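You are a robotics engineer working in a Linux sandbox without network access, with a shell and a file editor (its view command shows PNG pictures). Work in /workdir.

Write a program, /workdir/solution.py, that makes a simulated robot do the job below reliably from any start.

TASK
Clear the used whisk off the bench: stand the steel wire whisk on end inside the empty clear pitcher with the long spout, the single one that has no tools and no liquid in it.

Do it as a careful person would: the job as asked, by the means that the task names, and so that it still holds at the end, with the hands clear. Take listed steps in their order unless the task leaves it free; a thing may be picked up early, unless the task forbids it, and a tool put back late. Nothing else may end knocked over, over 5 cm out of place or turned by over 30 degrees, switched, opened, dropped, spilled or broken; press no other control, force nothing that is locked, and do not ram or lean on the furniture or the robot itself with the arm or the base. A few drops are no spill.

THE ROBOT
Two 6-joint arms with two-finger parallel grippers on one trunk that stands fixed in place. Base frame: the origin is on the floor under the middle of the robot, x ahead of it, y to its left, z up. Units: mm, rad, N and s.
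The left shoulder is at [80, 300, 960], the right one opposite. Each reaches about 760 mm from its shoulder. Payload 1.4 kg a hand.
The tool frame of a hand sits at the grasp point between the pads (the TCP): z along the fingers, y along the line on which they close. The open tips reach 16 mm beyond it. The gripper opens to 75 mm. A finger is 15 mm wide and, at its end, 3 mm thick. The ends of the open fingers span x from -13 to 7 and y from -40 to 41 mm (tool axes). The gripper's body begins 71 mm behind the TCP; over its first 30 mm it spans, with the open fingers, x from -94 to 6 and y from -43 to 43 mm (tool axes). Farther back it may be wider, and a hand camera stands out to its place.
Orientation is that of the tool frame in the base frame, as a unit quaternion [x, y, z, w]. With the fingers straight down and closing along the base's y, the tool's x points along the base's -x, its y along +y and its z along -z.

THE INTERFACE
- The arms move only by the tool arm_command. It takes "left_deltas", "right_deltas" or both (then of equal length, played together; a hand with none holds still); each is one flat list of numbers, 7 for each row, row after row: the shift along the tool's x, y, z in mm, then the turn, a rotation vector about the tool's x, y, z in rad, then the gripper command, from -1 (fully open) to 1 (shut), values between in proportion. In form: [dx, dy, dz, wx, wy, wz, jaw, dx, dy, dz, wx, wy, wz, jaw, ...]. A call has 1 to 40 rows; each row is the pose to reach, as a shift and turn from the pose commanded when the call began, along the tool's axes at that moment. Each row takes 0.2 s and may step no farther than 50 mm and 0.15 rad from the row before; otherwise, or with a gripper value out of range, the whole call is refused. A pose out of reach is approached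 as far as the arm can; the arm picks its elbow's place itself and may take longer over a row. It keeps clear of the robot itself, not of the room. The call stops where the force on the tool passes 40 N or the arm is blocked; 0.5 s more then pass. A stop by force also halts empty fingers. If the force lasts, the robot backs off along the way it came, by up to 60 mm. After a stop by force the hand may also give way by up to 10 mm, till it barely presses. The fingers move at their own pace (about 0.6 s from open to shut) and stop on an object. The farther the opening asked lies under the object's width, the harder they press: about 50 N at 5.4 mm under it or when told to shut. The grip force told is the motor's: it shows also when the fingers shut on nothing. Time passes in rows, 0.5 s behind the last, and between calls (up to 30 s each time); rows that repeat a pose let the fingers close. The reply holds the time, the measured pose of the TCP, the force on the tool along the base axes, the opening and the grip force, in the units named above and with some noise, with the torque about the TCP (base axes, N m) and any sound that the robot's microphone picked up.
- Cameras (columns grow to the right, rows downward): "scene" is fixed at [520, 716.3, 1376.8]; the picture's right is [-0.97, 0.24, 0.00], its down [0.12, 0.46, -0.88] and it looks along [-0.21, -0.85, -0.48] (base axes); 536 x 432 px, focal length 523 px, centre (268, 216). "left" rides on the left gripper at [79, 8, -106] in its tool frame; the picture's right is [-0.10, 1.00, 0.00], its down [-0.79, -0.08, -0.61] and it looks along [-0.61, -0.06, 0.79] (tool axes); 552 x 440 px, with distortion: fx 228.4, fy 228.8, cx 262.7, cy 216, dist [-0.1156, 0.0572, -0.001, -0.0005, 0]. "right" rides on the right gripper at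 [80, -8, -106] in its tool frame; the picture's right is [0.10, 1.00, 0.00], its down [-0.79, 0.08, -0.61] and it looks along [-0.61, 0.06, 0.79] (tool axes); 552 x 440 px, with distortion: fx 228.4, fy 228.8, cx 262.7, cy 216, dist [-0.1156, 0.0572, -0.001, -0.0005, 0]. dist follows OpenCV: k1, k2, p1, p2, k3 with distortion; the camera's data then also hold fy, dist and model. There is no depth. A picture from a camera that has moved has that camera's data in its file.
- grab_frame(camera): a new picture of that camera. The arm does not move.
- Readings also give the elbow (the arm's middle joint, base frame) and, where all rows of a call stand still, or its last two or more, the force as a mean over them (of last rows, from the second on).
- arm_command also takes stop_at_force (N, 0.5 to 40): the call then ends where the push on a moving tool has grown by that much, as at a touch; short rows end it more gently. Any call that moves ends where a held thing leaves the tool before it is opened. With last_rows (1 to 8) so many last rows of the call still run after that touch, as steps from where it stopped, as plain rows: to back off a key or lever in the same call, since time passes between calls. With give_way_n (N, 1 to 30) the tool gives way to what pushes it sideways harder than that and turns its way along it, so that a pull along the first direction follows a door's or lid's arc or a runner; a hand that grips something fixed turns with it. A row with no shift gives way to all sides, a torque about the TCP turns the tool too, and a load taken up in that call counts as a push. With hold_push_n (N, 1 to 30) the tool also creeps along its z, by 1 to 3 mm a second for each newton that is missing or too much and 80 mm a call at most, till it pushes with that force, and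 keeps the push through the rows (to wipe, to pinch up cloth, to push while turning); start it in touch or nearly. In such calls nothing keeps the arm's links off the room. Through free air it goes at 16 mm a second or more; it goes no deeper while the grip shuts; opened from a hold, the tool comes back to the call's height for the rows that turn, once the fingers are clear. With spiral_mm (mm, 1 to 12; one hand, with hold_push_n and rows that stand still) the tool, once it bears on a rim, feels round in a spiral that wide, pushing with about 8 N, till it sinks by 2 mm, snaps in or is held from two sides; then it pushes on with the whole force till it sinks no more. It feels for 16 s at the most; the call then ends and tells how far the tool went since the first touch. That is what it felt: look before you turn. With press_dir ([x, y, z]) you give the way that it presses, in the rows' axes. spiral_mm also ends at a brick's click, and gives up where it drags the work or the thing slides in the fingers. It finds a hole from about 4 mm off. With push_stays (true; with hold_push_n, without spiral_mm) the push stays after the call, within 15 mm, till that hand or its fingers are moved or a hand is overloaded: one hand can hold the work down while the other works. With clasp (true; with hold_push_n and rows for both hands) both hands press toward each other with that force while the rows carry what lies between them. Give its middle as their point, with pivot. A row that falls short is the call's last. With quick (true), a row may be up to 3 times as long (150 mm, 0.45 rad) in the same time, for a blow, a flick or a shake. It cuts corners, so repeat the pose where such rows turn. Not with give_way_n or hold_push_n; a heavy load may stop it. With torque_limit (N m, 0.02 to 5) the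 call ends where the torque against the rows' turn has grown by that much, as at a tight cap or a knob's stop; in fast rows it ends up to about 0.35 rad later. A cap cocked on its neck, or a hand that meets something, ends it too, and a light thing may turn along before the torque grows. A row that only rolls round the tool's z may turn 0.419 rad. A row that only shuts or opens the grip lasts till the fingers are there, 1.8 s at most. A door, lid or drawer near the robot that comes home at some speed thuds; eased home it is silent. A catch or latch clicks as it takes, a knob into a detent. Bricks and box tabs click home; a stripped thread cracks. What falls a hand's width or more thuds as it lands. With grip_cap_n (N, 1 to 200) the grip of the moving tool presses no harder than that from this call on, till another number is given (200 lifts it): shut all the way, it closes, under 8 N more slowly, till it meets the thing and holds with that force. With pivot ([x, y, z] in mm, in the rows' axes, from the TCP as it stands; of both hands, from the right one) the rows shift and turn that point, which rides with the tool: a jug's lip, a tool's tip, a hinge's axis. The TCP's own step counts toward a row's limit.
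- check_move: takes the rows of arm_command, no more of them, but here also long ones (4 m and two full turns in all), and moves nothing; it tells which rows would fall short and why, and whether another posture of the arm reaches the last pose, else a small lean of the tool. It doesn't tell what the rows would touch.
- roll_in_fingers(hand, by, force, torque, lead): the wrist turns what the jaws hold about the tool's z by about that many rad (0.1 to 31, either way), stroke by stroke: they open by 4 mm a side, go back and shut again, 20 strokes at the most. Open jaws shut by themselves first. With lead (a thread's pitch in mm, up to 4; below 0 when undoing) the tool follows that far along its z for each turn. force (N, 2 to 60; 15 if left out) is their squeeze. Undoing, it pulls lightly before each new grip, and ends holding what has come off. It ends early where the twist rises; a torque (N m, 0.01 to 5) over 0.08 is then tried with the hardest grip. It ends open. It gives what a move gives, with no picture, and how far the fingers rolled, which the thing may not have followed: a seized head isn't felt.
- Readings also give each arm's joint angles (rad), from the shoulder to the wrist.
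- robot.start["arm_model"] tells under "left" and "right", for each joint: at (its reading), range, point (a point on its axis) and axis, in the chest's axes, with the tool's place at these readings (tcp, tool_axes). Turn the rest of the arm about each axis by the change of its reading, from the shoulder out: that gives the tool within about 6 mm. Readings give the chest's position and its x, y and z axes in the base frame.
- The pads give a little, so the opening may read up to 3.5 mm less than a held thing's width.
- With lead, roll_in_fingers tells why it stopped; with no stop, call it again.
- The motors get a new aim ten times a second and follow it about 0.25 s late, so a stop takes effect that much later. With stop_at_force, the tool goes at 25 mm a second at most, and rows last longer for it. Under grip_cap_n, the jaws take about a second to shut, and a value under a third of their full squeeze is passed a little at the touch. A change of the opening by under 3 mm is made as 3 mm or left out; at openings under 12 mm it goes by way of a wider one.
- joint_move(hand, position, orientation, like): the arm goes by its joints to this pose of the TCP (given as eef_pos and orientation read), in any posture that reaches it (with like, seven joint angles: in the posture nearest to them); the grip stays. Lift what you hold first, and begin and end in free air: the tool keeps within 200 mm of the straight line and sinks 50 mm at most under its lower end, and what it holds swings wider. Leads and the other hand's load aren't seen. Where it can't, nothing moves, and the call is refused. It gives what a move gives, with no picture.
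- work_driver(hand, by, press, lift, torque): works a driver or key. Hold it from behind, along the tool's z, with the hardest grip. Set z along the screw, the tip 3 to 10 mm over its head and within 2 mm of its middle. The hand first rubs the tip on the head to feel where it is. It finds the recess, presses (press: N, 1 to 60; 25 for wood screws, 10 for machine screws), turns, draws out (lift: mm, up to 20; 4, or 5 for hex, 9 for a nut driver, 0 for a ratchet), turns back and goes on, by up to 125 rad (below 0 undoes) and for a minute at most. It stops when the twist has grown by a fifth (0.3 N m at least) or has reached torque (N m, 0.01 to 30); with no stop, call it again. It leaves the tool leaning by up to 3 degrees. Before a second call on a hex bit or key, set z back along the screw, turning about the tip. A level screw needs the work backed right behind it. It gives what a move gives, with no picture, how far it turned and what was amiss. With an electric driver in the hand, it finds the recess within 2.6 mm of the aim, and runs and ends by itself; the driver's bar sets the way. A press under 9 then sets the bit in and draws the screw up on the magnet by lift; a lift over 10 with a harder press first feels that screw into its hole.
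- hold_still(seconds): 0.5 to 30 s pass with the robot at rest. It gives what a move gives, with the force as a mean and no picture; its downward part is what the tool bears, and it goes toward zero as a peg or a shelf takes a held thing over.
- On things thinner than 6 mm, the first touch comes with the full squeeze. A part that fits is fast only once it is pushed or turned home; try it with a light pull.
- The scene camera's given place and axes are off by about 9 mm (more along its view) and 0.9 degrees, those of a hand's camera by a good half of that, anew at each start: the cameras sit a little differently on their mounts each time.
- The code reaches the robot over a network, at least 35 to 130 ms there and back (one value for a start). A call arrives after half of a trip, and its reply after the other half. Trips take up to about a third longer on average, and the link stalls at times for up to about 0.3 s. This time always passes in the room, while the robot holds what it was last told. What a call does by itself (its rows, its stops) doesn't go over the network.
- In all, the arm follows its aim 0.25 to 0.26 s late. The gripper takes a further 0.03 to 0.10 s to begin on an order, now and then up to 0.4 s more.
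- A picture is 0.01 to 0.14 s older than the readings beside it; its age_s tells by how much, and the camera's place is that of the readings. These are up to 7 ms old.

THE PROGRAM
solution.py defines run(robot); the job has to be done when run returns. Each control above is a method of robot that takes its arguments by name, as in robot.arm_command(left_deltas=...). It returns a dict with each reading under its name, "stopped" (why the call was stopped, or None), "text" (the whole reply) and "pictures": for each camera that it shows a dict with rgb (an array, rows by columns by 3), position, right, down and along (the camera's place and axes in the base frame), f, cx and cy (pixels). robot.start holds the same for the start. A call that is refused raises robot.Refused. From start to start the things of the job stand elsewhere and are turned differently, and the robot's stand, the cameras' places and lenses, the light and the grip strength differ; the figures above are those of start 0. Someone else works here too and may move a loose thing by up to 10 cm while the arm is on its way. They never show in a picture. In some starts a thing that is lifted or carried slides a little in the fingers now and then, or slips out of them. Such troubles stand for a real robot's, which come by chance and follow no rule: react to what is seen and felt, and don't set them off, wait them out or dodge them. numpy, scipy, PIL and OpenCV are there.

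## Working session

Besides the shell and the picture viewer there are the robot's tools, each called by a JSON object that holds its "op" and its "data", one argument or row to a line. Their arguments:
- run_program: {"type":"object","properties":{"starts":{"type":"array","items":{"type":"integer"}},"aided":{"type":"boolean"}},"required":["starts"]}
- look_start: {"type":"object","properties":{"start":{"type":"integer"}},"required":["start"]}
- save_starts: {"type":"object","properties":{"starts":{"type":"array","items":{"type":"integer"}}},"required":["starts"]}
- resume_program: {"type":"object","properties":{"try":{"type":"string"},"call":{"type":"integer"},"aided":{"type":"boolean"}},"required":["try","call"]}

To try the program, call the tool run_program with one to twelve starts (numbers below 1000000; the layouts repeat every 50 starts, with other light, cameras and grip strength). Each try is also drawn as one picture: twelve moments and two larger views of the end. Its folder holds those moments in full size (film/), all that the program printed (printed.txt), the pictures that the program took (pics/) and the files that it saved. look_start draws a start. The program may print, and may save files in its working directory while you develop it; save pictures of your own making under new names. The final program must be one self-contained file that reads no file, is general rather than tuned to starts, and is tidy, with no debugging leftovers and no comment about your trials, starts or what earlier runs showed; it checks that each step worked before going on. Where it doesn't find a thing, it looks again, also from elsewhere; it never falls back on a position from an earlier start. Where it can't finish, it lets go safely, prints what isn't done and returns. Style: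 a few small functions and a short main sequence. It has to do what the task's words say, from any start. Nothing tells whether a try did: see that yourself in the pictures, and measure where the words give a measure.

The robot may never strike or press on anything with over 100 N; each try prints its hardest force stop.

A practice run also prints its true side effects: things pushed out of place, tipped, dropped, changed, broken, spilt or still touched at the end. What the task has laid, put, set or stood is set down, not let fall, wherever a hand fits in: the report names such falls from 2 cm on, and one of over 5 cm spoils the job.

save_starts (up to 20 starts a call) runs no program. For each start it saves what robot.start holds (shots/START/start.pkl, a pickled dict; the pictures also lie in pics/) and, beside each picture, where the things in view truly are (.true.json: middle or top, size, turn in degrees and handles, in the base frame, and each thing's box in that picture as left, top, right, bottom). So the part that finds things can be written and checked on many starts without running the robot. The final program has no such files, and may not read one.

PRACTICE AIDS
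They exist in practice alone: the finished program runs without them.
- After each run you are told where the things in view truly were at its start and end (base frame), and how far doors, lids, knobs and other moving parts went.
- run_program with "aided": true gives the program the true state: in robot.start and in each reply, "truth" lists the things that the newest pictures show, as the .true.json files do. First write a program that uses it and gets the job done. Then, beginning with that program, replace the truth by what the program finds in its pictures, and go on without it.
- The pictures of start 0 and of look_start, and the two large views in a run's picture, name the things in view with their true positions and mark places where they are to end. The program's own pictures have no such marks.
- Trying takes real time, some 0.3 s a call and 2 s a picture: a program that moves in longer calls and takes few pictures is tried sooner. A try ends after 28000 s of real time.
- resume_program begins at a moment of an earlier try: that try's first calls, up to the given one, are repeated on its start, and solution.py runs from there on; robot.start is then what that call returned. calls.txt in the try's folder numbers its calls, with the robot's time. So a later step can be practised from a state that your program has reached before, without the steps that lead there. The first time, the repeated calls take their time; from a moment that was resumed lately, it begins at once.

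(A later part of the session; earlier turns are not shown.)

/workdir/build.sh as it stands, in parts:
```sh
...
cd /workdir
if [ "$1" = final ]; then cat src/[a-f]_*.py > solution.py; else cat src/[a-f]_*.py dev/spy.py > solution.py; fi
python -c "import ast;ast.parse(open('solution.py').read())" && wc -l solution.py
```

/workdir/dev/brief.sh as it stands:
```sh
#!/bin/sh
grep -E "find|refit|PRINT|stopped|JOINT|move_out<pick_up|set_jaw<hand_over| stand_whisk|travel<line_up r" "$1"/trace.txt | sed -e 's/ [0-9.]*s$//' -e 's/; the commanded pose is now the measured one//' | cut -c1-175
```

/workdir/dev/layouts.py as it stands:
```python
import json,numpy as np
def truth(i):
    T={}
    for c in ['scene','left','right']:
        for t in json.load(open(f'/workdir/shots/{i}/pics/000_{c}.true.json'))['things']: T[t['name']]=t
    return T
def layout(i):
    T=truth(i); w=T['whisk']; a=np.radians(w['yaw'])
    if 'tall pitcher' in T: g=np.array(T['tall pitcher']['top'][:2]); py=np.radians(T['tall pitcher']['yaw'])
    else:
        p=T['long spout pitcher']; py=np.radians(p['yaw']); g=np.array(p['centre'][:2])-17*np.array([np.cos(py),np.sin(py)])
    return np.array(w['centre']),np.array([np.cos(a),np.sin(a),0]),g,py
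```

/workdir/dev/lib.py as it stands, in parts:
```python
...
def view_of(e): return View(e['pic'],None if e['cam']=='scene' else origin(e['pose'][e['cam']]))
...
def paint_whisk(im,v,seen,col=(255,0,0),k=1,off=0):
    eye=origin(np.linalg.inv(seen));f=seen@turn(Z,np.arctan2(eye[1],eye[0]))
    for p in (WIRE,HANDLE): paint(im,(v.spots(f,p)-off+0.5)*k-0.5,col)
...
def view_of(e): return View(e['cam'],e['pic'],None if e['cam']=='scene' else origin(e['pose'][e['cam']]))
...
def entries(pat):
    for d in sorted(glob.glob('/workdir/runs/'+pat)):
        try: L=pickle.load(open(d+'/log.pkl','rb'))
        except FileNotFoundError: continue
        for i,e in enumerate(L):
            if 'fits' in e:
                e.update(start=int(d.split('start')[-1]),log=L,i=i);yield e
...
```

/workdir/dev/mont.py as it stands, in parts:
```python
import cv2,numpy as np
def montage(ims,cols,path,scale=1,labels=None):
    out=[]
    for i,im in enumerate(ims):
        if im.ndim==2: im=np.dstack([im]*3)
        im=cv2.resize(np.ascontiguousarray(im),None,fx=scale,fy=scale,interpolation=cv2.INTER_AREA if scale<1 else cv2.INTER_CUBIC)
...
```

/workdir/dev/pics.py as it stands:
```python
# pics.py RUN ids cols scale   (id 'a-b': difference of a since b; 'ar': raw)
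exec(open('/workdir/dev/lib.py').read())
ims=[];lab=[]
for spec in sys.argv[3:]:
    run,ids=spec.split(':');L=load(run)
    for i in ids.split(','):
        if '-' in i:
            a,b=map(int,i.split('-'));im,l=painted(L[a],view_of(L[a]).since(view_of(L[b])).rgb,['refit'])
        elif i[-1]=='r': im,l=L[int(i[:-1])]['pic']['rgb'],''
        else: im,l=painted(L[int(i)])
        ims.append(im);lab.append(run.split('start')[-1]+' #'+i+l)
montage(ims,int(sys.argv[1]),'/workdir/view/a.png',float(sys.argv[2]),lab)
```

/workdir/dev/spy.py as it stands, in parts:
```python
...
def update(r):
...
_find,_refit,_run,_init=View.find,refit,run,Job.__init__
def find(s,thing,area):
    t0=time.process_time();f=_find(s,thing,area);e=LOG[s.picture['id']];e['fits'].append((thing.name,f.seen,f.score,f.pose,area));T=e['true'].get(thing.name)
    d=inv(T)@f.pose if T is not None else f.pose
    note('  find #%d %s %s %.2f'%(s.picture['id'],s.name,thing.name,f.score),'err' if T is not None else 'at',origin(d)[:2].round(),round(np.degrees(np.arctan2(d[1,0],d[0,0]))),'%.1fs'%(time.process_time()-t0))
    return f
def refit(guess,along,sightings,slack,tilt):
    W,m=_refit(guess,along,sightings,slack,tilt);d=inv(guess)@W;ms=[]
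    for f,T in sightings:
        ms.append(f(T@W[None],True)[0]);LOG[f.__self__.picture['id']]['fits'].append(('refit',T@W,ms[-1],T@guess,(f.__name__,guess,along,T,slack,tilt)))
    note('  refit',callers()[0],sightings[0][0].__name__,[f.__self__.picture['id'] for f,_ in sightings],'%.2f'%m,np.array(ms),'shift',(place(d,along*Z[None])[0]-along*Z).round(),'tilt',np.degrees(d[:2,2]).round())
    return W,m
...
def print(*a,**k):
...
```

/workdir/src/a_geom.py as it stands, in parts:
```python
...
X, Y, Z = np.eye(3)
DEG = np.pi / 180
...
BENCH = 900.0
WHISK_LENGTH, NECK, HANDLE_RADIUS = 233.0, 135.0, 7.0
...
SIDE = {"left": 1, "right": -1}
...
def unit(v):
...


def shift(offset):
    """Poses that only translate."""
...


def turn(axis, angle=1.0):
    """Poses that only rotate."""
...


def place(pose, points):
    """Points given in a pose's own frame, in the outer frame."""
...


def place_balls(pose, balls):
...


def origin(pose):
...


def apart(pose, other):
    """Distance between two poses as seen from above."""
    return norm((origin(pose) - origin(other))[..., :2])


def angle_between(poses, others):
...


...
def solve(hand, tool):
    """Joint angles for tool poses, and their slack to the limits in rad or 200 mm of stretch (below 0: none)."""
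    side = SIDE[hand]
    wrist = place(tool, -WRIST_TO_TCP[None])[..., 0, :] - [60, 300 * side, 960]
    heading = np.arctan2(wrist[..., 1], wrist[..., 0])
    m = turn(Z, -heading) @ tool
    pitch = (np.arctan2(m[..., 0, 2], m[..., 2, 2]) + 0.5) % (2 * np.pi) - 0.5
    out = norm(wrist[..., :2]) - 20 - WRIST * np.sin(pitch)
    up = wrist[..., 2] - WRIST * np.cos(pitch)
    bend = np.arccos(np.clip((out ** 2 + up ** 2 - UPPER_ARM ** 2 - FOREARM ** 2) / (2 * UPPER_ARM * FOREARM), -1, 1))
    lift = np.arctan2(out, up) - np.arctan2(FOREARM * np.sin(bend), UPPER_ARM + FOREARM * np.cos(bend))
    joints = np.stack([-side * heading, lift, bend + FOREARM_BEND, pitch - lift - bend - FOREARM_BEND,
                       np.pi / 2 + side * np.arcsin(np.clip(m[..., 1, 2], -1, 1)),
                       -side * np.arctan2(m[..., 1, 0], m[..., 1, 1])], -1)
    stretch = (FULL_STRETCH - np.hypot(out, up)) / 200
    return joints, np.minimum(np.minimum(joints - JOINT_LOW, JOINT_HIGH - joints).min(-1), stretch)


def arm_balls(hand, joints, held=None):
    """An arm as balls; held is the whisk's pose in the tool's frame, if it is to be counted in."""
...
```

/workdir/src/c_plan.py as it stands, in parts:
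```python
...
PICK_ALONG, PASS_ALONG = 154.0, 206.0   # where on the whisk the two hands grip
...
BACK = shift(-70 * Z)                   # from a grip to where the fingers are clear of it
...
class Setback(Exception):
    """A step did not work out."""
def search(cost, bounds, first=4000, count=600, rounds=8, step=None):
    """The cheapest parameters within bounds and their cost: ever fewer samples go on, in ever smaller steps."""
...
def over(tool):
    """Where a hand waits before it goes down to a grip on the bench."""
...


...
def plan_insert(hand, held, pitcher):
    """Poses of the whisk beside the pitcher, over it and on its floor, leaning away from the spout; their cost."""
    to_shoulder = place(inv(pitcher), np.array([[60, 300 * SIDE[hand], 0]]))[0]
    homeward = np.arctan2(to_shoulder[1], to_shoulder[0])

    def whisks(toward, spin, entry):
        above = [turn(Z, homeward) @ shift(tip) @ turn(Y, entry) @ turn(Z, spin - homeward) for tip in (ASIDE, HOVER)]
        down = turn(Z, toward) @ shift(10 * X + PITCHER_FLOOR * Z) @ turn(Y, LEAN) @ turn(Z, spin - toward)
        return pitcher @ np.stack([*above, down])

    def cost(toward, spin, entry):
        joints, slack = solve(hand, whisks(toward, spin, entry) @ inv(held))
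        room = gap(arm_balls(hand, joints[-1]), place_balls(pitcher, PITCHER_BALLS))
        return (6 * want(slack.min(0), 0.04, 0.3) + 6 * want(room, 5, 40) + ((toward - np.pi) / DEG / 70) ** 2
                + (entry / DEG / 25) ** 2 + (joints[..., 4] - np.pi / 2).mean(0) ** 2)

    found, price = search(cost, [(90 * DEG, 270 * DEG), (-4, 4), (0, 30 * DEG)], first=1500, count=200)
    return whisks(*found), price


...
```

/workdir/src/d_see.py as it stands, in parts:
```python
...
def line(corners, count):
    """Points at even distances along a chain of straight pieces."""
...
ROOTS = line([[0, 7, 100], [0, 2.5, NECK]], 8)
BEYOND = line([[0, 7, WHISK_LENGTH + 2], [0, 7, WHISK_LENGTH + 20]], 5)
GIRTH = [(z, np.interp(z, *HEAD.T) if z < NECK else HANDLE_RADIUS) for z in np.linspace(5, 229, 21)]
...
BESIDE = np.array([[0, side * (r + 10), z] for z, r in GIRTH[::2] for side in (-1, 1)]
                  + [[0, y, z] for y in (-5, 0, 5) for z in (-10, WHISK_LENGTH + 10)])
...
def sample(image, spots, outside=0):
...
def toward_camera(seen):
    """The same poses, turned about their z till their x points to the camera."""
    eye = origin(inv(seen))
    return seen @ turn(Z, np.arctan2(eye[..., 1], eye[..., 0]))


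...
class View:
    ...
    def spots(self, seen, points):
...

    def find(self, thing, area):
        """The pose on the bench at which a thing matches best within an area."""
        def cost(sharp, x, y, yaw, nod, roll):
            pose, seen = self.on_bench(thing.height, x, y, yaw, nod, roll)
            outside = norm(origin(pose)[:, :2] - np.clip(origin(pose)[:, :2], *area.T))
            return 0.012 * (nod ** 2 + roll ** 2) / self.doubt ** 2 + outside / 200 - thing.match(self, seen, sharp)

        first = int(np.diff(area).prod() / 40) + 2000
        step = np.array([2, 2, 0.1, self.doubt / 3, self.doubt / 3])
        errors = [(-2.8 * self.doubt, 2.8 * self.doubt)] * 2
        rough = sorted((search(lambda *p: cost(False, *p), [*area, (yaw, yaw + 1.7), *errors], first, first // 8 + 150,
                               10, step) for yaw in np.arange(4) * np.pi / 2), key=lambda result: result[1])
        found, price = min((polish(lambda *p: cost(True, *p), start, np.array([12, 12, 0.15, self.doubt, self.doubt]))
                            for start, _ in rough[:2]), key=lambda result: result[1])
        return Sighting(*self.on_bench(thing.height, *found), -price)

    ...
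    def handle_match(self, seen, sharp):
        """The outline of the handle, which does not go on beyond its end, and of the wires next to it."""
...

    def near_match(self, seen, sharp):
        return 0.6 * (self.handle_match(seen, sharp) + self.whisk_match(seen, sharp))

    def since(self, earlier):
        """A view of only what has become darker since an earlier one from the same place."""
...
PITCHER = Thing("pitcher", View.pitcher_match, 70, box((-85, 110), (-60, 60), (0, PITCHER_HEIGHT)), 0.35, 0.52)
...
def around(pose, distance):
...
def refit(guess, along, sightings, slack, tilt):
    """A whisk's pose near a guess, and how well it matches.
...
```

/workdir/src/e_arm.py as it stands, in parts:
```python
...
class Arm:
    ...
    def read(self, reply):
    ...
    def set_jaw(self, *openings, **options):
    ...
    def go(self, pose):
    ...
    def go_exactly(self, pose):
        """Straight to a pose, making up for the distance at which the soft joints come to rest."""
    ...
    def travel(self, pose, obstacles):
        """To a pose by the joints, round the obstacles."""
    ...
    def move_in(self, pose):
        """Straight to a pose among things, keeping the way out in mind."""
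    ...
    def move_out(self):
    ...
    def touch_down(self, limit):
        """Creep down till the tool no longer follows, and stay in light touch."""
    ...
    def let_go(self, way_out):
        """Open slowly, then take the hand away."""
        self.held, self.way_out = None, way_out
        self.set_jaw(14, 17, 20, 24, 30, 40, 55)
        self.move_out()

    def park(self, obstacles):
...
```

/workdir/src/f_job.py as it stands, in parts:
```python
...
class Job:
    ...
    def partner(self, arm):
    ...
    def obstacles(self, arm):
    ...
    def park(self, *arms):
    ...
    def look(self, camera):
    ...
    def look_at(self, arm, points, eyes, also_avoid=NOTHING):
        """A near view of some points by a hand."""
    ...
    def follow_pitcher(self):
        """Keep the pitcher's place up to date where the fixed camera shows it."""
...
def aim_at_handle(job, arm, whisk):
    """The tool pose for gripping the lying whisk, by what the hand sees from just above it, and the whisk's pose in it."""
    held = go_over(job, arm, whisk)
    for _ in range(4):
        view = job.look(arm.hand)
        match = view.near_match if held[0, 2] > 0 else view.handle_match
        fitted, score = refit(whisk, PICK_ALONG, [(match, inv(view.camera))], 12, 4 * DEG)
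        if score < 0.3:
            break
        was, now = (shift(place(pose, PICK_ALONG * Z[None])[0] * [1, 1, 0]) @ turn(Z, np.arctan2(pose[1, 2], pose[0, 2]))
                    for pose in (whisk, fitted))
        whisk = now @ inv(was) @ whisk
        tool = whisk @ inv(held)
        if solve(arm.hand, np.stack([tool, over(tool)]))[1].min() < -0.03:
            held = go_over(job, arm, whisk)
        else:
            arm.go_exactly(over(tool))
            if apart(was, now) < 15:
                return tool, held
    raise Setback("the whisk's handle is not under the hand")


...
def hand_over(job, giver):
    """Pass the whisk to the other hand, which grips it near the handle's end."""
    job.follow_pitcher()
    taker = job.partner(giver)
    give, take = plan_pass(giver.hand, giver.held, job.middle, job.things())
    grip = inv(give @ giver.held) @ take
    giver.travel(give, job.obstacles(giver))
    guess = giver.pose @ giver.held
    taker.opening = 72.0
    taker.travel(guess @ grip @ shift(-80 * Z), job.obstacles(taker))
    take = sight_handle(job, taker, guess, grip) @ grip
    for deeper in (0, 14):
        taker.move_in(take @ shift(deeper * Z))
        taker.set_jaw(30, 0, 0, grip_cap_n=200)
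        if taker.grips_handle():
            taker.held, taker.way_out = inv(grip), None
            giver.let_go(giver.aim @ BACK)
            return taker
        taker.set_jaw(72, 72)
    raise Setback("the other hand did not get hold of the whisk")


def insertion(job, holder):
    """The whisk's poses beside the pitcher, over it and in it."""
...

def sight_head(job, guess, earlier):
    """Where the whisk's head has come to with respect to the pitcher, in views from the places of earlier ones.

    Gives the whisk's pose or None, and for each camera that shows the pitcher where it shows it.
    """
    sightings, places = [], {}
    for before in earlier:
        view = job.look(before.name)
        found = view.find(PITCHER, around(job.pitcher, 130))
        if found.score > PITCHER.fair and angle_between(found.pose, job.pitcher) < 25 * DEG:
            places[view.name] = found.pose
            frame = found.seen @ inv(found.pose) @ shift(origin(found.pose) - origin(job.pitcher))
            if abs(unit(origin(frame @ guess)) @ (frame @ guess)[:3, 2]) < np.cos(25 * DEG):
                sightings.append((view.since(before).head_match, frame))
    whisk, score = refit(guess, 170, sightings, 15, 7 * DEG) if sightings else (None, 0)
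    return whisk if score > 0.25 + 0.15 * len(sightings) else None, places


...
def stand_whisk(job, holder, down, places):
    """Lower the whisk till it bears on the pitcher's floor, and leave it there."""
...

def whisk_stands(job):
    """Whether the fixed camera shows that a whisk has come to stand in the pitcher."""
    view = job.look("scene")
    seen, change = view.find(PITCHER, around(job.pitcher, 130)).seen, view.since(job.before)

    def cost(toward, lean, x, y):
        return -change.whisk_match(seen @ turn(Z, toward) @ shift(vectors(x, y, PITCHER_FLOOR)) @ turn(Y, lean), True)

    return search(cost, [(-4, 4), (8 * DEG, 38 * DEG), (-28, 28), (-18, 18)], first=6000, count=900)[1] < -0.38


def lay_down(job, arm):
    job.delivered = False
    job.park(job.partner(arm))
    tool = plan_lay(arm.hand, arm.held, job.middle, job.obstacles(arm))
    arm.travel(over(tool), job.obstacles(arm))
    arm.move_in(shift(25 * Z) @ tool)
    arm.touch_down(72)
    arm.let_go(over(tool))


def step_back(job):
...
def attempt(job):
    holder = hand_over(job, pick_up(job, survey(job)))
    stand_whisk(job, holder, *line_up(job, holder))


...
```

View /workdir/view/a.png

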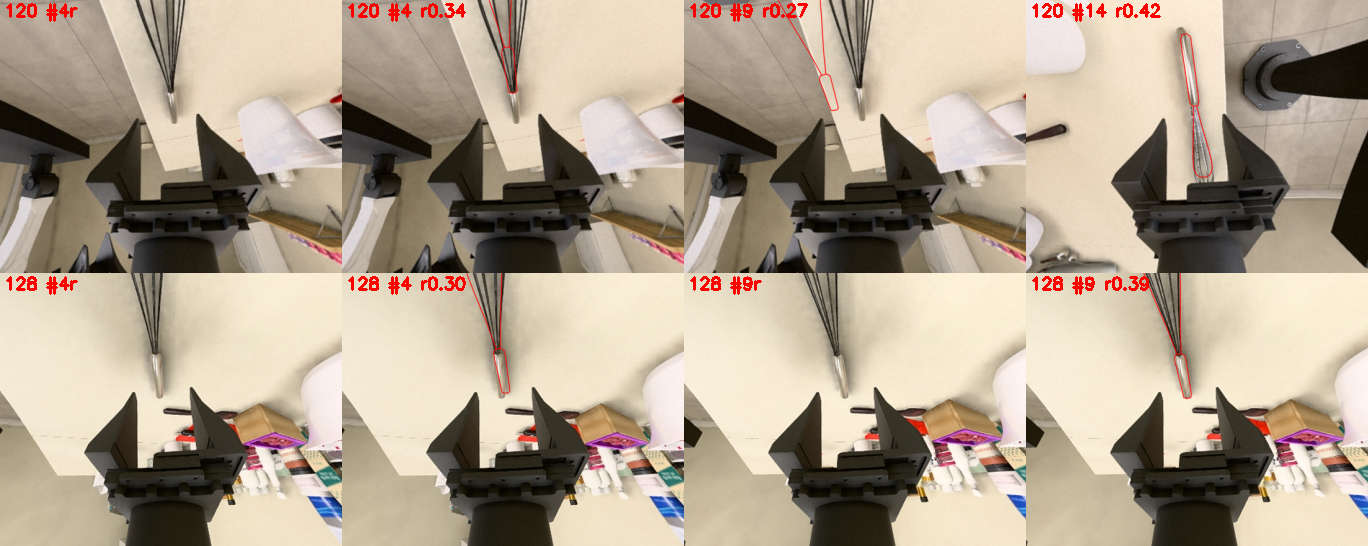

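```bash
cd /workdir; cat > dev/t_aim.py <<'EOF'
# near views before the grip, camera toward the head: refit with variants
exec(open('/workdir/dev/lib.py').read())
FAN=[line([[0,s*12*k,70],[0,s*7*k,100],[0,s*2.5*k,NECK]],12) for s in(-1,1) for k in (1,)]
AX=np.array([[0,y,z] for z in np.linspace(112,133,6) for y in (-1,0,1)])
SIDEP=np.array([[0,s*16,z] for z in np.linspace(112,229,10) for s in (-1,1)]+[[0,y,245] for y in(-5,0,5)])
HP=np.array([[0,y,z] for z in np.linspace(142,226,8) for y in (-4,0,4)])
def v_new(v):
    def m(seen,sharp):
        f=toward_camera(seen)
        neck=np.minimum(sample(v.darkness,v.spots(f,AX)),0.5).mean(-1)*2
        h=np.interp(sample(v.darkness,v.spots(f,HP)).mean(-1),[0,.12,.4,.6],[0,1,1,-1])
        g=np.abs(sample(v.darkness,v.spots(f,SIDEP),outside=.3)).mean(-1)
        return v.handle_match(seen,sharp)+0.2*(neck+h-1)-0.8*g
    return m
ims=[];lab=[]
for e in entries(sys.argv[1]):
    if not e['tag'].startswith('aim_at_handle'): continue
    f=[x for x in e['fits'] if x[0]=='refit'][0]
    name,guess,along,T,slack,tilt=f[4]
    if name!=sys.argv[2]: continue
    v=view_of(e);im=e['pic']['rgb'].copy()
    W0,s0=refit(guess,along,[(getattr(v,name),T)],slack,tilt)
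    W1,s1=refit(guess,along,[(v_new(v),T)],slack,tilt)
    paint_whisk(im,v,T@W0,(255,0,0));paint_whisk(im,v,T@W1,(0,120,255))
    d=(place(inv(W0)@W1,along*Z[None])[0]-along*Z).round()
    print(e['start'],e['i'],'%.2f %.2f'%(s0,s1),d)
    ims.append(im[0:260,130:400]);lab.append('%d#%d %.2f %.2f'%(e['start'],e['i'],s0,s1))
montage(ims,7,'/workdir/view/a.png',0.8,lab)
EOF
python dev/t_aim.py '01[2-6]*' handle_match
```

```text
31 4 0.44 0.55 [ 1. -0. -1.]
38 4 0.42 0.59 [ 0. -0. -0.]
38 9 0.41 0.57 [ 0. -0. -0.]
38 14 0.46 0.63 [ 0. -0. -0.]
38 19 0.45 0.61 [ 1. -0. -1.]
38 24 0.47 0.62 [ 0. -0. -0.]
38 29 0.43 0.60 [ 0. -0. -0.]
38 34 0.48 0.64 [ 0. -0.  0.]
44 4 0.40 0.56 [ 0.  0. -1.]
44 9 0.41 0.57 [ 0. -0. -1.]
44 14 0.42 0.59 [ 1. -0. -1.]
38 4 0.36 0.52 [ 1. -0. -1.]
38 5 0.48 0.66 [ 0. -0. -1.]
38 16 0.40 0.55 [ 3. -1. -5.]
38 22 0.37 0.53 [ 2.  0. -2.]
38 23 0.42 0.57 [ 1. -0. -1.]
38 34 0.37 0.54 [ 5. -1. -9.]
38 45 0.41 0.58 [ 1. -0. -2.]
38 50 0.20 0.58 [15. 19.  0.]
38 51 0.41 0.58 [ 4. -0. -6.]
38 56 0.38 0.56 [ 0. -0. -1.]
38 57 0.44 0.60 [ 0. -0. -0.]
44 4 0.44 0.60 [-0. -0.  1.]
100 4 0.41 0.52 [ 3.  0. -3.]
113 4 0.46 0.57 [ 1. -0. -0.]
114 4 0.56 0.69 [ 0. -0. -0.]
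120 4 0.29 0.44 [ 1.  0. -2.]
120 9 0.24 0.41 [ 20. -40.  14.]
128 4 0.29 0.38 [ 4. -0. -3.]
128 9 0.37 0.50 [ 1. -0. -0.]
130 4 0.31 0.44 [4. 1. 0.]
130 5 0.38 0.55 [-3. -1.  8.]
38 4 0.42 0.59 [-1.  1.  4.]
38 5 0.42 0.60 [ 0. -0. -1.]
38 6 0.46 0.64 [ 0. -0. -0.]
```

View /workdir/view/a.png

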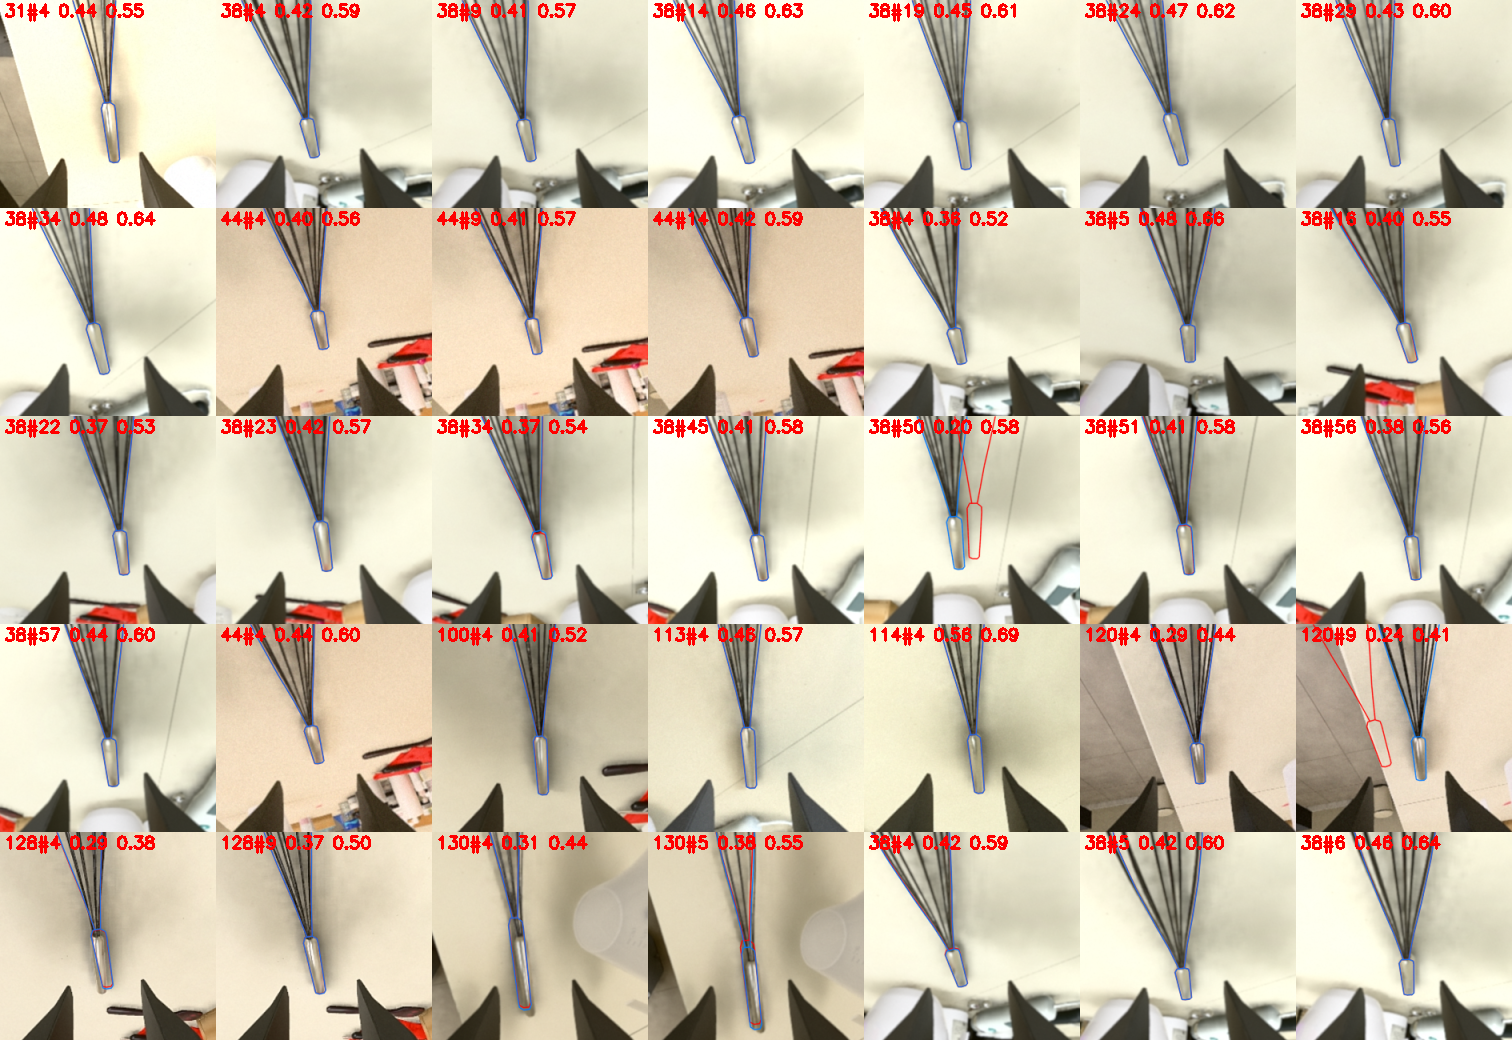

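```bash
cd /workdir; sed -i 's/ims.append(im\[0:260,130:400\])/ims.append(im[0:300,130:400])/; s/montage(ims,7,\(.*\),0.8,lab)/montage(ims,10,\1,0.58,lab)/' dev/t_aim.py; python dev/t_aim.py '01[2-6]*' near_match | tr '\n' ';'
```

```text
32 4 0.54 0.34 [2. 0. 0.];32 5 0.58 0.30 [ 1. -0.  1.];33 4 0.49 0.34 [22.  2.  4.];34 4 0.66 0.55 [0. 0. 0.];34 5 0.49 0.40 [ 7.  0. 11.];35 4 0.49 0.36 [1. 6. 6.];36 4 0.61 0.26 [-12.  -3.  -9.];36 5 0.63 0.47 [ 0.  0. -0.];37 4 0.45 0.30 [ 1. -0.  0.];37 5 0.53 0.23 [4. 0. 3.];38 39 0.53 0.47 [ 4. -0.  2.];38 44 0.50 0.53 [8. 2. 2.];38 45 0.54 0.49 [ 6. -0.  2.];38 51 0.58 0.50 [ 8.  1. -1.];39 4 0.47 0.40 [-1.  0. -1.];39 5 0.58 0.56 [ 4.  4. 21.];39 10 0.48 0.45 [-2. -0. -1.];39 11 0.59 0.59 [-8.  4. 12.];39 16 0.53 0.36 [-9.  0.  5.];39 21 0.66 0.64 [ 0. -0.  1.];39 22 0.70 0.57 [2. 0. 2.];40 4 0.62 0.56 [ 7. -0.  1.];41 4 0.64 0.53 [ 0. -0. -0.];41 5 0.65 0.55 [0. 0. 0.];42 4 0.70 0.57 [1. 0. 0.];42 23 0.66 0.53 [-1.  0. -1.];42 28 0.72 0.62 [1. 0. 1.];42 33 0.70 0.56 [1. 0. 1.];42 38 0.73 0.63 [-2. -0. -1.];42 43 0.71 0.58 [2. 0. 1.];42 48 0.59 0.57 [-12.  -7.  -9.];42 53 0.70 0.58 [1. 0. 1.];42 59 0.74 0.62 [0. 0. 1.];42 60 0.79 0.68 [1. 0. 1.];43 4 0.60 0.34 [ 21.   7. -18.];45 4 0.52 0.43 [-0. -1.  1.];46 4 0.65 0.50 [11.  3.  5.];46 9 0.68 0.56 [14.  3. -1.];46 14 0.62 0.53 [31. 11. -9.];46 19 0.61 0.47 [13. -0. -5.];46 20 0.56 0.41 [-0. -1.  0.];46 25 0.68 0.54 [11.  4.  1.];46 26 0.68 0.51 [ 4.  1. -3.];46 31 0.57 0.52 [29.  4. -8.];46 36 0.65 0.50 [10.  3. -0.];46 41 0.52 0.39 [-1. -1. 10.];47 4 0.79 0.26 [19. -4.  9.];47 5 0.83 0.65 [-5. -0. -0.];47 14 0.67 0.53 [1. 0. 0.];48 4 0.72 0.41 [18.  5. -3.];48 18 0.67 0.54 [ 0. -0.  0.];24 6 0.53 0.50 [5. 4. 0.];24 12 0.74 0.65 [-1. -0. -3.];24 17 0.78 0.66 [-0. -0.  0.];24 18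 0.77 0.61 [-0. -0. -0.];24 24 0.51 0.52 [-9. -2.  5.];42 4 0.69 0.53 [-1. -0. -0.];46 4 0.46 0.34 [47.  7. -7.];47 4 0.78 0.49 [0. 0. 1.];47 5 0.84 0.58 [-1. -0.  0.];48 4 0.68 0.54 [1. 0. 3.];48 9 0.69 0.58 [-0. -0. -0.];49 5 0.50 0.33 [-2.  0. 13.];101 4 0.59 0.57 [ 9.  1. 31.];106 4 0.47 0.34 [-0. -0.  0.];109 4 0.51 0.25 [-5.  9. -1.];116 5 0.36 0.29 [ 0.  0. -0.];120 14 0.37 0.22 [ 27.   3. -33.];126 4 0.53 0.37 [-10.   5.  -4.];126 5 0.54 0.44 [ 12.   2. -17.];130 11 0.62 0.38 [ 2. -1. -4.];38 11 0.49 0.54 [7. 1. 2.];38 12 0.47 0.57 [28.  3. -5.];
```

View /workdir/view/a.png

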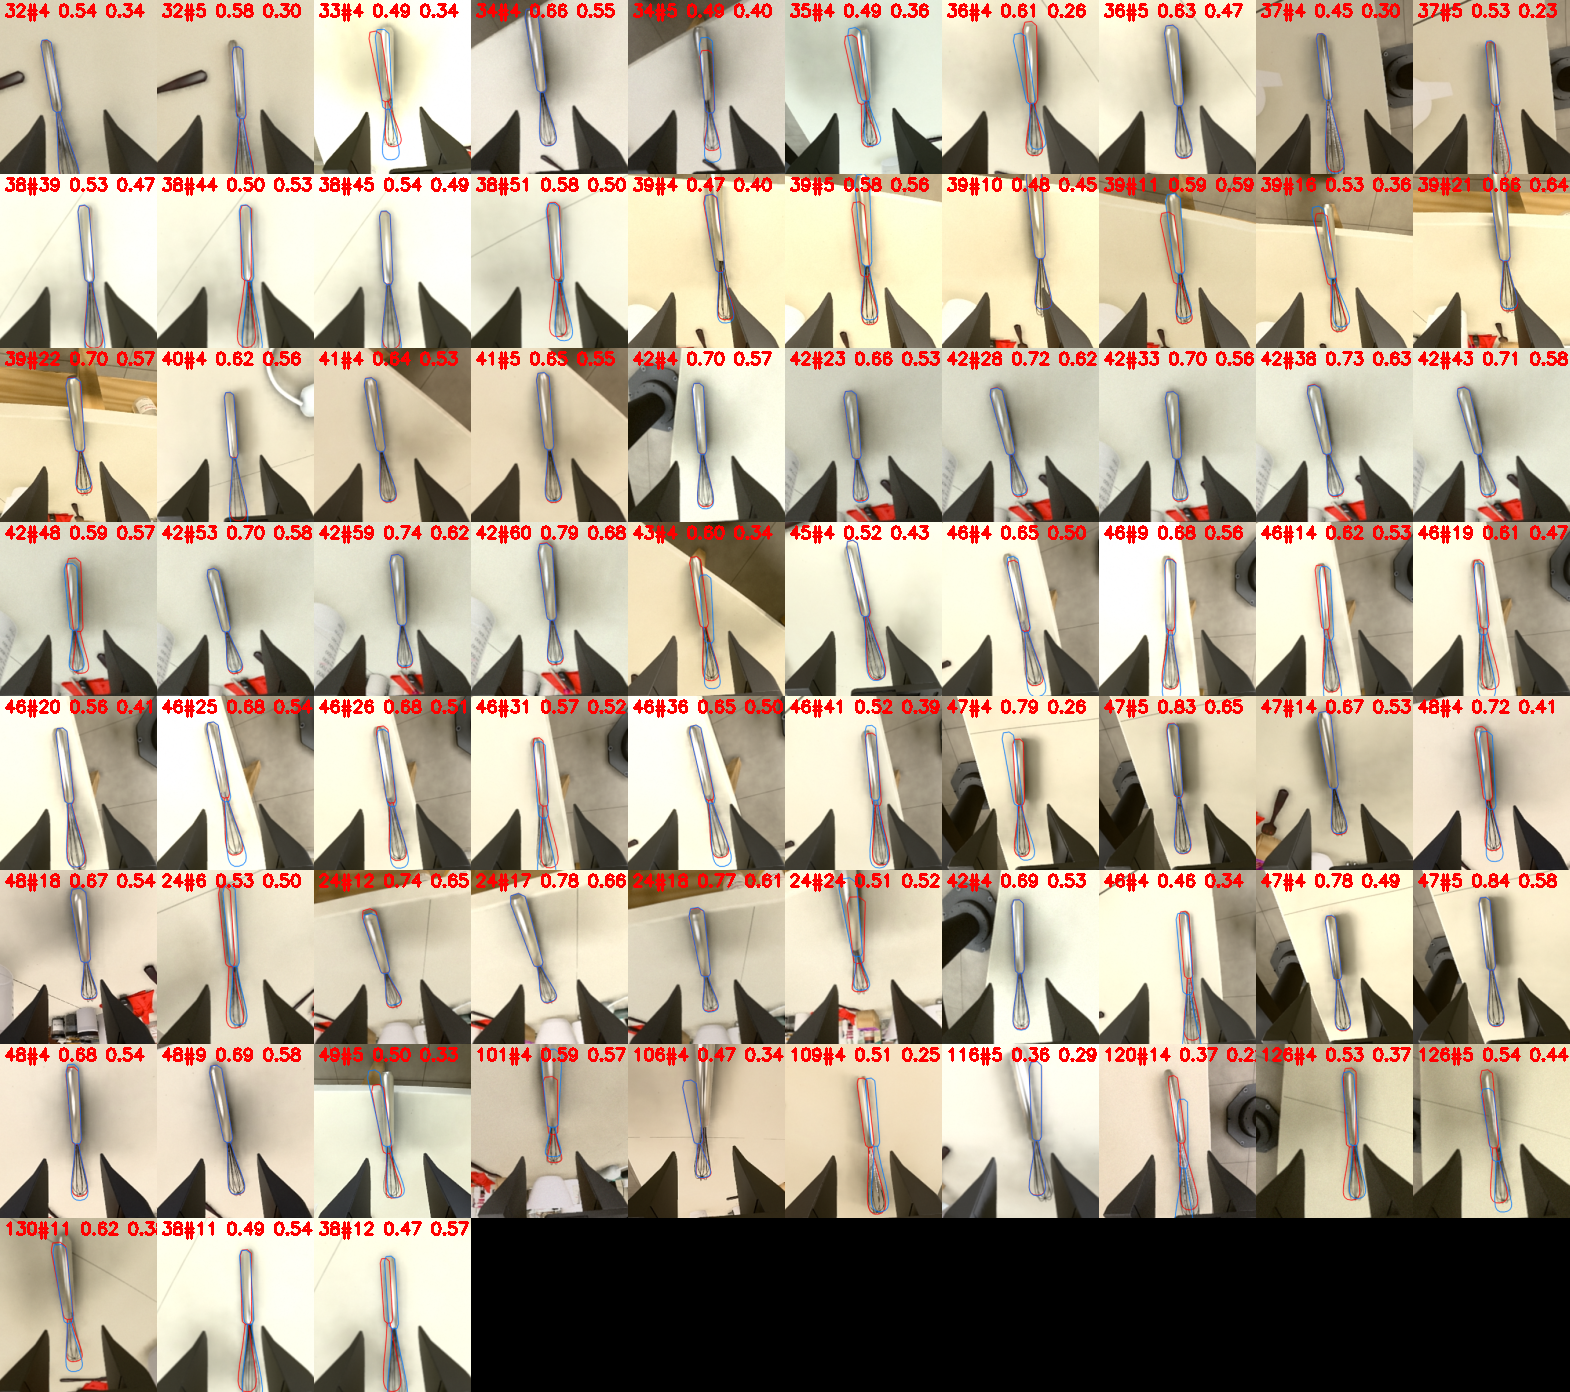

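```bash
cd /workdir; python dev/pics.py 3 0.95 016_start126:13r,18r 016_start106:12,17r 015_start38:65r 016_start116:13
```

```text
(no output)
```

View /workdir/view/a.png

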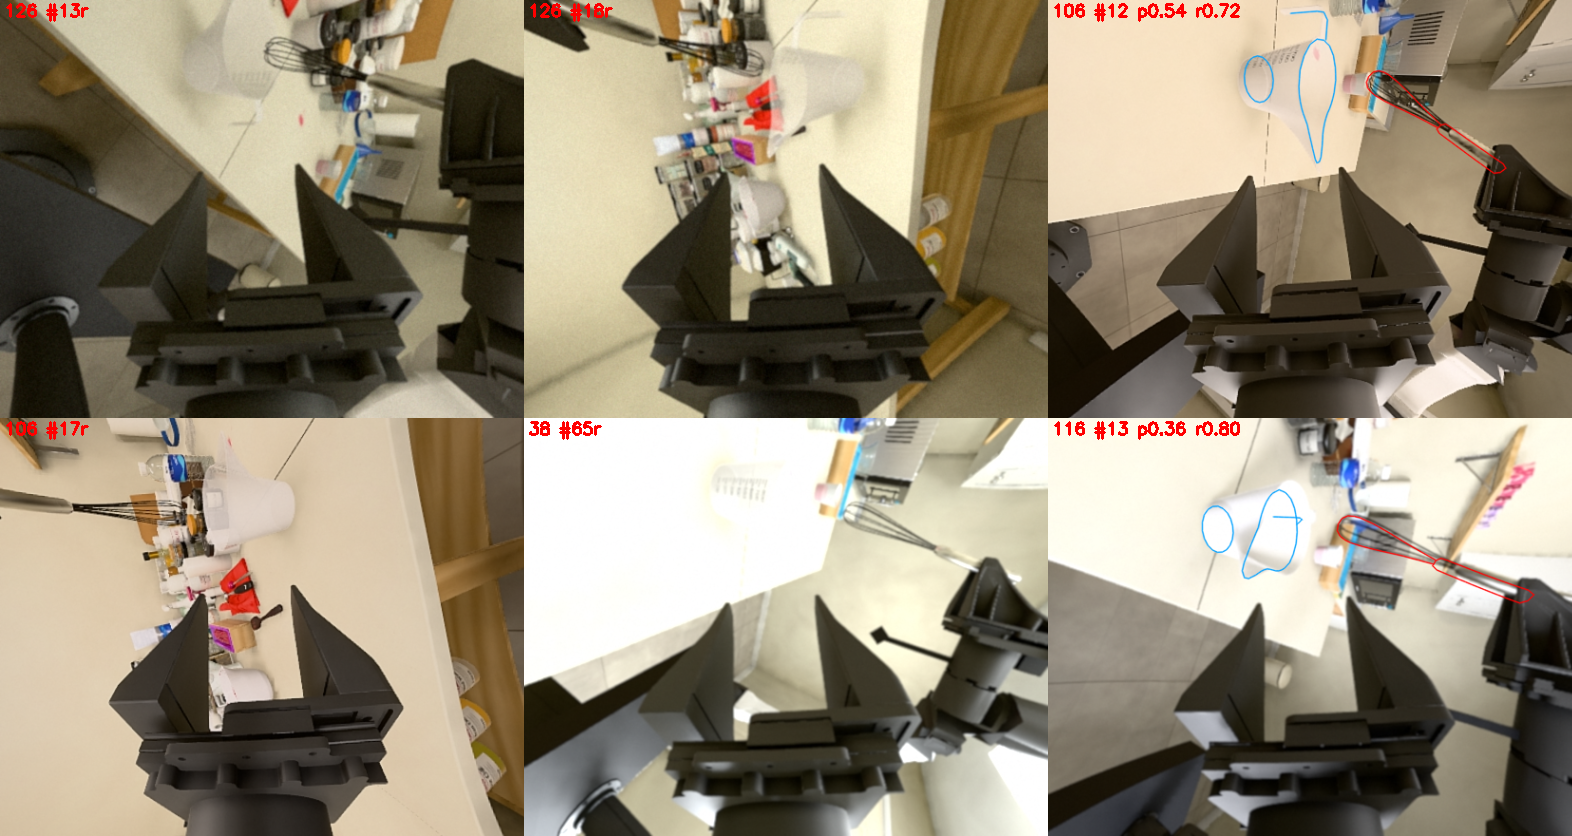

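```bash
cd /workdir; mkdir -p old/v16; cp src/* old/v16/; python - <<'EOF'
import re
def sub(f,a,b):
    s=open(f).read(); assert s.count(a)==1,(f,a,s.count(a)); open(f,'w').write(s.replace(a,b))
f='src/d_see.py'
sub(f,'''    def find(self, thing, area):
        """The pose on the bench at which a thing matches best within an area."""
''','''    def find(self, thing, area, turned=None):
        """The pose on the bench at which a thing matches best within an area, about as it is turned if that is known."""
''')
sub(f,'''        rough = sorted((search(lambda *p: cost(False, *p), [*area, (yaw, yaw + 1.7), *errors], first, first // 8 + 150,
                               10, step) for yaw in np.arange(4) * np.pi / 2), key=lambda result: result[1])
''','''        yaws = np.arange(4)[:, None] * np.pi / 2 + [0, 1.7] if turned is None else [(turned - 0.25, turned + 0.25)] * 4
        rough = sorted((search(lambda *p: cost(False, *p), [*area, yaw, *errors], first, first // 8 + 150, 10, step)
                        for yaw in yaws), key=lambda result: result[1])
''')
sub(f,'''    def near_match(self, seen, sharp):
        return 0.6''','''    def neck_match(self, seen, sharp):
        """The handle on plain ground, and the dark bundle of wires that comes out of it."""
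        facing = toward_camera(seen)
        bundle = np.minimum(sample(self.darkness, self.spots(facing, BUNDLE)), 0.5).mean(-1)
        ground = np.abs(sample(self.darkness, self.spots(facing, BESIDE[BESIDE[:, 2] > 110]), outside=0.3)).mean(-1)
        return self.handle_match(seen, sharp) + 0.4 * bundle - 0.8 * ground

    def near_match(self, seen, sharp):
        return 0.6''')
sub(f,'''BEYOND = line''','''BUNDLE = np.array([[0, y, z] for z in np.linspace(112, 133, 6) for y in (-1, 0, 1)])
BEYOND = line''')
f='src/a_geom.py'
sub(f,'''def apart(pose, other):''','''def bearing(direction):
    """The angle of directions as seen from above."""
    return np.arctan2(direction[..., 1], direction[..., 0])


def apart(pose, other):''')
sub(f,"heading = np.arctan2(wrist[..., 1], wrist[..., 0])","heading = bearing(wrist)")
sub('src/d_see.py','''    eye = origin(inv(seen))
    return seen @ turn(Z, np.arctan2(eye[..., 1], eye[..., 0]))''','''    return seen @ turn(Z, bearing(origin(inv(seen))))''')
sub('src/c_plan.py','''    to_shoulder = place(inv(pitcher), np.array([[60, 300 * SIDE[hand], 0]]))[0]
    homeward = np.arctan2(to_shoulder[1], to_shoulder[0])
''','''    homeward = bearing(place(inv(pitcher), np.array([[60, 300 * SIDE[hand], 0]]))[0])
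''')
f='src/e_arm.py'
sub(f,'''        """Open slowly, then take the hand away."""
        self.held, self.way_out = None, way_out
        self.set_jaw(14, 17, 20, 24, 30, 40, 55)
        self.move_out()
''','''        """Open slowly, with the way out in mind."""
        self.held, self.way_out = None, way_out
        self.set_jaw(14, 17, 20, 24, 30, 40, 55)
''')
f='src/f_job.py'
sub(f,'''    """The tool pose for gripping the lying whisk, by what the hand sees from just above it, and the whisk's pose in it."""''',
'''    """The tool pose for gripping the lying whisk, by views from just above it, and the whisk's pose in that grip."""''')
sub(f,"else view.handle_match\n","else view.neck_match\n")
sub(f,'''        was, now = (shift(place(pose, PICK_ALONG * Z[None])[0] * [1, 1, 0]) @ turn(Z, np.arctan2(pose[1, 2], pose[0, 2]))
''','''        was, now = (shift(place(pose, PICK_ALONG * Z[None])[0] * [1, 1, 0]) @ turn(Z, bearing(pose[:3, 2]))
''')
sub(f,'''            giver.let_go(giver.aim @ BACK)
''','''            giver.let_go(giver.aim @ BACK)
            giver.move_out()
''')
sub(f,'''    arm.let_go(over(tool))
''','''    arm.let_go(over(tool))
    arm.move_out()
''')
s=open(f).read()
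a=s.index('def sight_head(');b=s.index('def whisk_stands(')
s=s[:a]+'''def watch_hover(job, holder, eyes):
    """Bring the whisk over the pitcher while the fixed camera and the free hand, from a new place, look on.

    Gives for each camera its views before and after.
    """
    watcher = job.partner(holder)
    job.park(watcher)
    scene = job.follow_pitcher()
    poses = insertion(job, holder)
    aside, hover, down = poses @ inv(holder.held)
    job.delivered = True
    holder.travel(aside, job.obstacles(holder))
    points = np.r_[place(job.pitcher, PITCHER.corners * [0.7, 1, 1]), place(poses[1], 150 * Z[None])]
    swept = arm_balls(holder.hand, solve(holder.hand, np.stack([hover, down]))[0], holder.held).reshape(-1, 4)
    earlier = [job.look_at(watcher, points, [scene.eye, origin(hover), *eyes], swept), job.look("scene")]
    eyes.append(earlier[0].eye)
    holder.go_exactly(hover)
    return [(before, job.look(before.name)) for before in earlier]


def sight_head(job, holder, views):
    """For the cameras that show the pitcher: where they show it, and their sightings of the head in the tool's frame."""
    places, sightings = {}, {}
    for before, view in views:
        found = view.find(PITCHER, around(job.pitcher, 110), bearing(job.pitcher[:3, 0]))
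        if found.score > PITCHER.fair:
            places[view.name] = found.pose
            tool = found.seen @ inv(found.pose) @ shift(origin(found.pose) - origin(job.pitcher)) @ holder.pose
            whisk = tool @ holder.held
            if abs(unit(origin(whisk)) @ whisk[:3, 2]) < np.cos(25 * DEG):
                sightings[tuple(view.eye.round())] = view.since(before).head_match, tool
    return places, sightings


def line_up(job, holder):
    """Put the whisk right over the pitcher's mouth, by views from two sides unless only one is to be had."""
    gripped, eyes, sightings = holder.held, [], {}
    for views_wanted in (2, 2, 2, 2, 1, 1):
        places, fresh = sight_head(job, holder, watch_hover(job, holder, eyes))
        if not fresh:
            continue
        sightings.update(fresh)
        held, _ = refit(gripped, 170, sightings.values(), 15, 7 * DEG)
        agreeing = {eye for eye, (match, tool) in sightings.items() if match(tool @ held[None], True)[0] > 0.33}
        if agreeing & fresh.keys():
            holder.held, whisk = held, holder.pose @ held
            _, hover, down = insertion(job, holder)
            if len(agreeing) >= views_wanted and apart(whisk, hover) < 40 and angle_between(whisk, hover) < 25 * DEG:
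                holder.go_exactly(hover @ inv(held))
                return down, places
    raise Setback("the whisk is not seen over the pitcher's mouth")


def lower_whisk(job, holder, down, places):
    """Lower the whisk till it bears on the pitcher's floor."""
    holder.move_in(shift(35 * Z) @ down @ inv(holder.held))
    holder.touch_down(96)
    if origin(holder.pose @ holder.held)[2] > BENCH + 50:
        raise Setback("the whisk met something above the pitcher's floor")
    for camera, pose in places.items():
        found = job.look(camera).find(PITCHER, around(pose, 130))
        if found.score > PITCHER.sure and apart(found.pose, pose) > 35:
            raise Setback("the pitcher is no longer where it was")


def leave_whisk(job, holder, down):
    """Open the hand, make room for the handle to lean on the rim, and draw the fingers back level."""
    job.standing = place_balls(down, np.array([[0, 0, z, 35] for z in (160, 210)]))
    beside = holder.aim @ shift(22 * (unit(down[:2, 2]) @ holder.aim[:2, 1]) * Y)
    holder.let_go(shift(-85 * unit(beside[:3, 2] * [1, 1, 0])) @ beside)
    holder.set_jaw(75)
    holder.go(beside)
    holder.move_out()


'''+s[b:]
s=s.replace('''    stand_whisk(job, holder, *line_up(job, holder))
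''','''    down, places = line_up(job, holder)
    lower_whisk(job, holder, down, places)
    leave_whisk(job, holder, down)
''')
open(f,'w').write(s)
f='dev/spy.py'
sub(f,"def find(s,thing,area):\n    t0=time.process_time();f=_find(s,thing,area);","def find(s,thing,area,turned=None):\n    t0=time.process_time();f=_find(s,thing,area,turned);")
sub(f,"    W,m=_refit(guess,along,sightings,slack,tilt)","    sightings=list(sightings);W,m=_refit(guess,along,sightings,slack,tilt)")
EOF
sed -i 's/| stand_whisk|travel<line_up r/| lower_whisk|travel<watch_hover<line_up r/' dev/brief.sh
cat > dev/t_aim2.py <<'EOF'
exec(open('/workdir/dev/lib.py').read())
ims=[];lab=[]
for e in entries(sys.argv[1]):
    if not e['tag'].startswith('aim_at_handle'): continue
    f=[x for x in e['fits'] if x[0]=='refit'][0]
    name,guess,along,T,slack,tilt=f[4]
    if name=='near_match': continue
    v=view_of(e);im=e['pic']['rgb'].copy()
    W1,s1=refit(guess,along,[(v.neck_match,T)],slack,tilt)
    paint_whisk(im,v,T@W1,(0,120,255))
    ims.append(im[0:260,130:400]);lab.append('%d#%d %.2f'%(e['start'],e['i'],s1))
montage(ims,9,'/workdir/view/a.png',0.6,lab)
EOF
python dev/t_aim2.py '01[2-6]*'; ./build.sh
```

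```text
1070 solution.py
```

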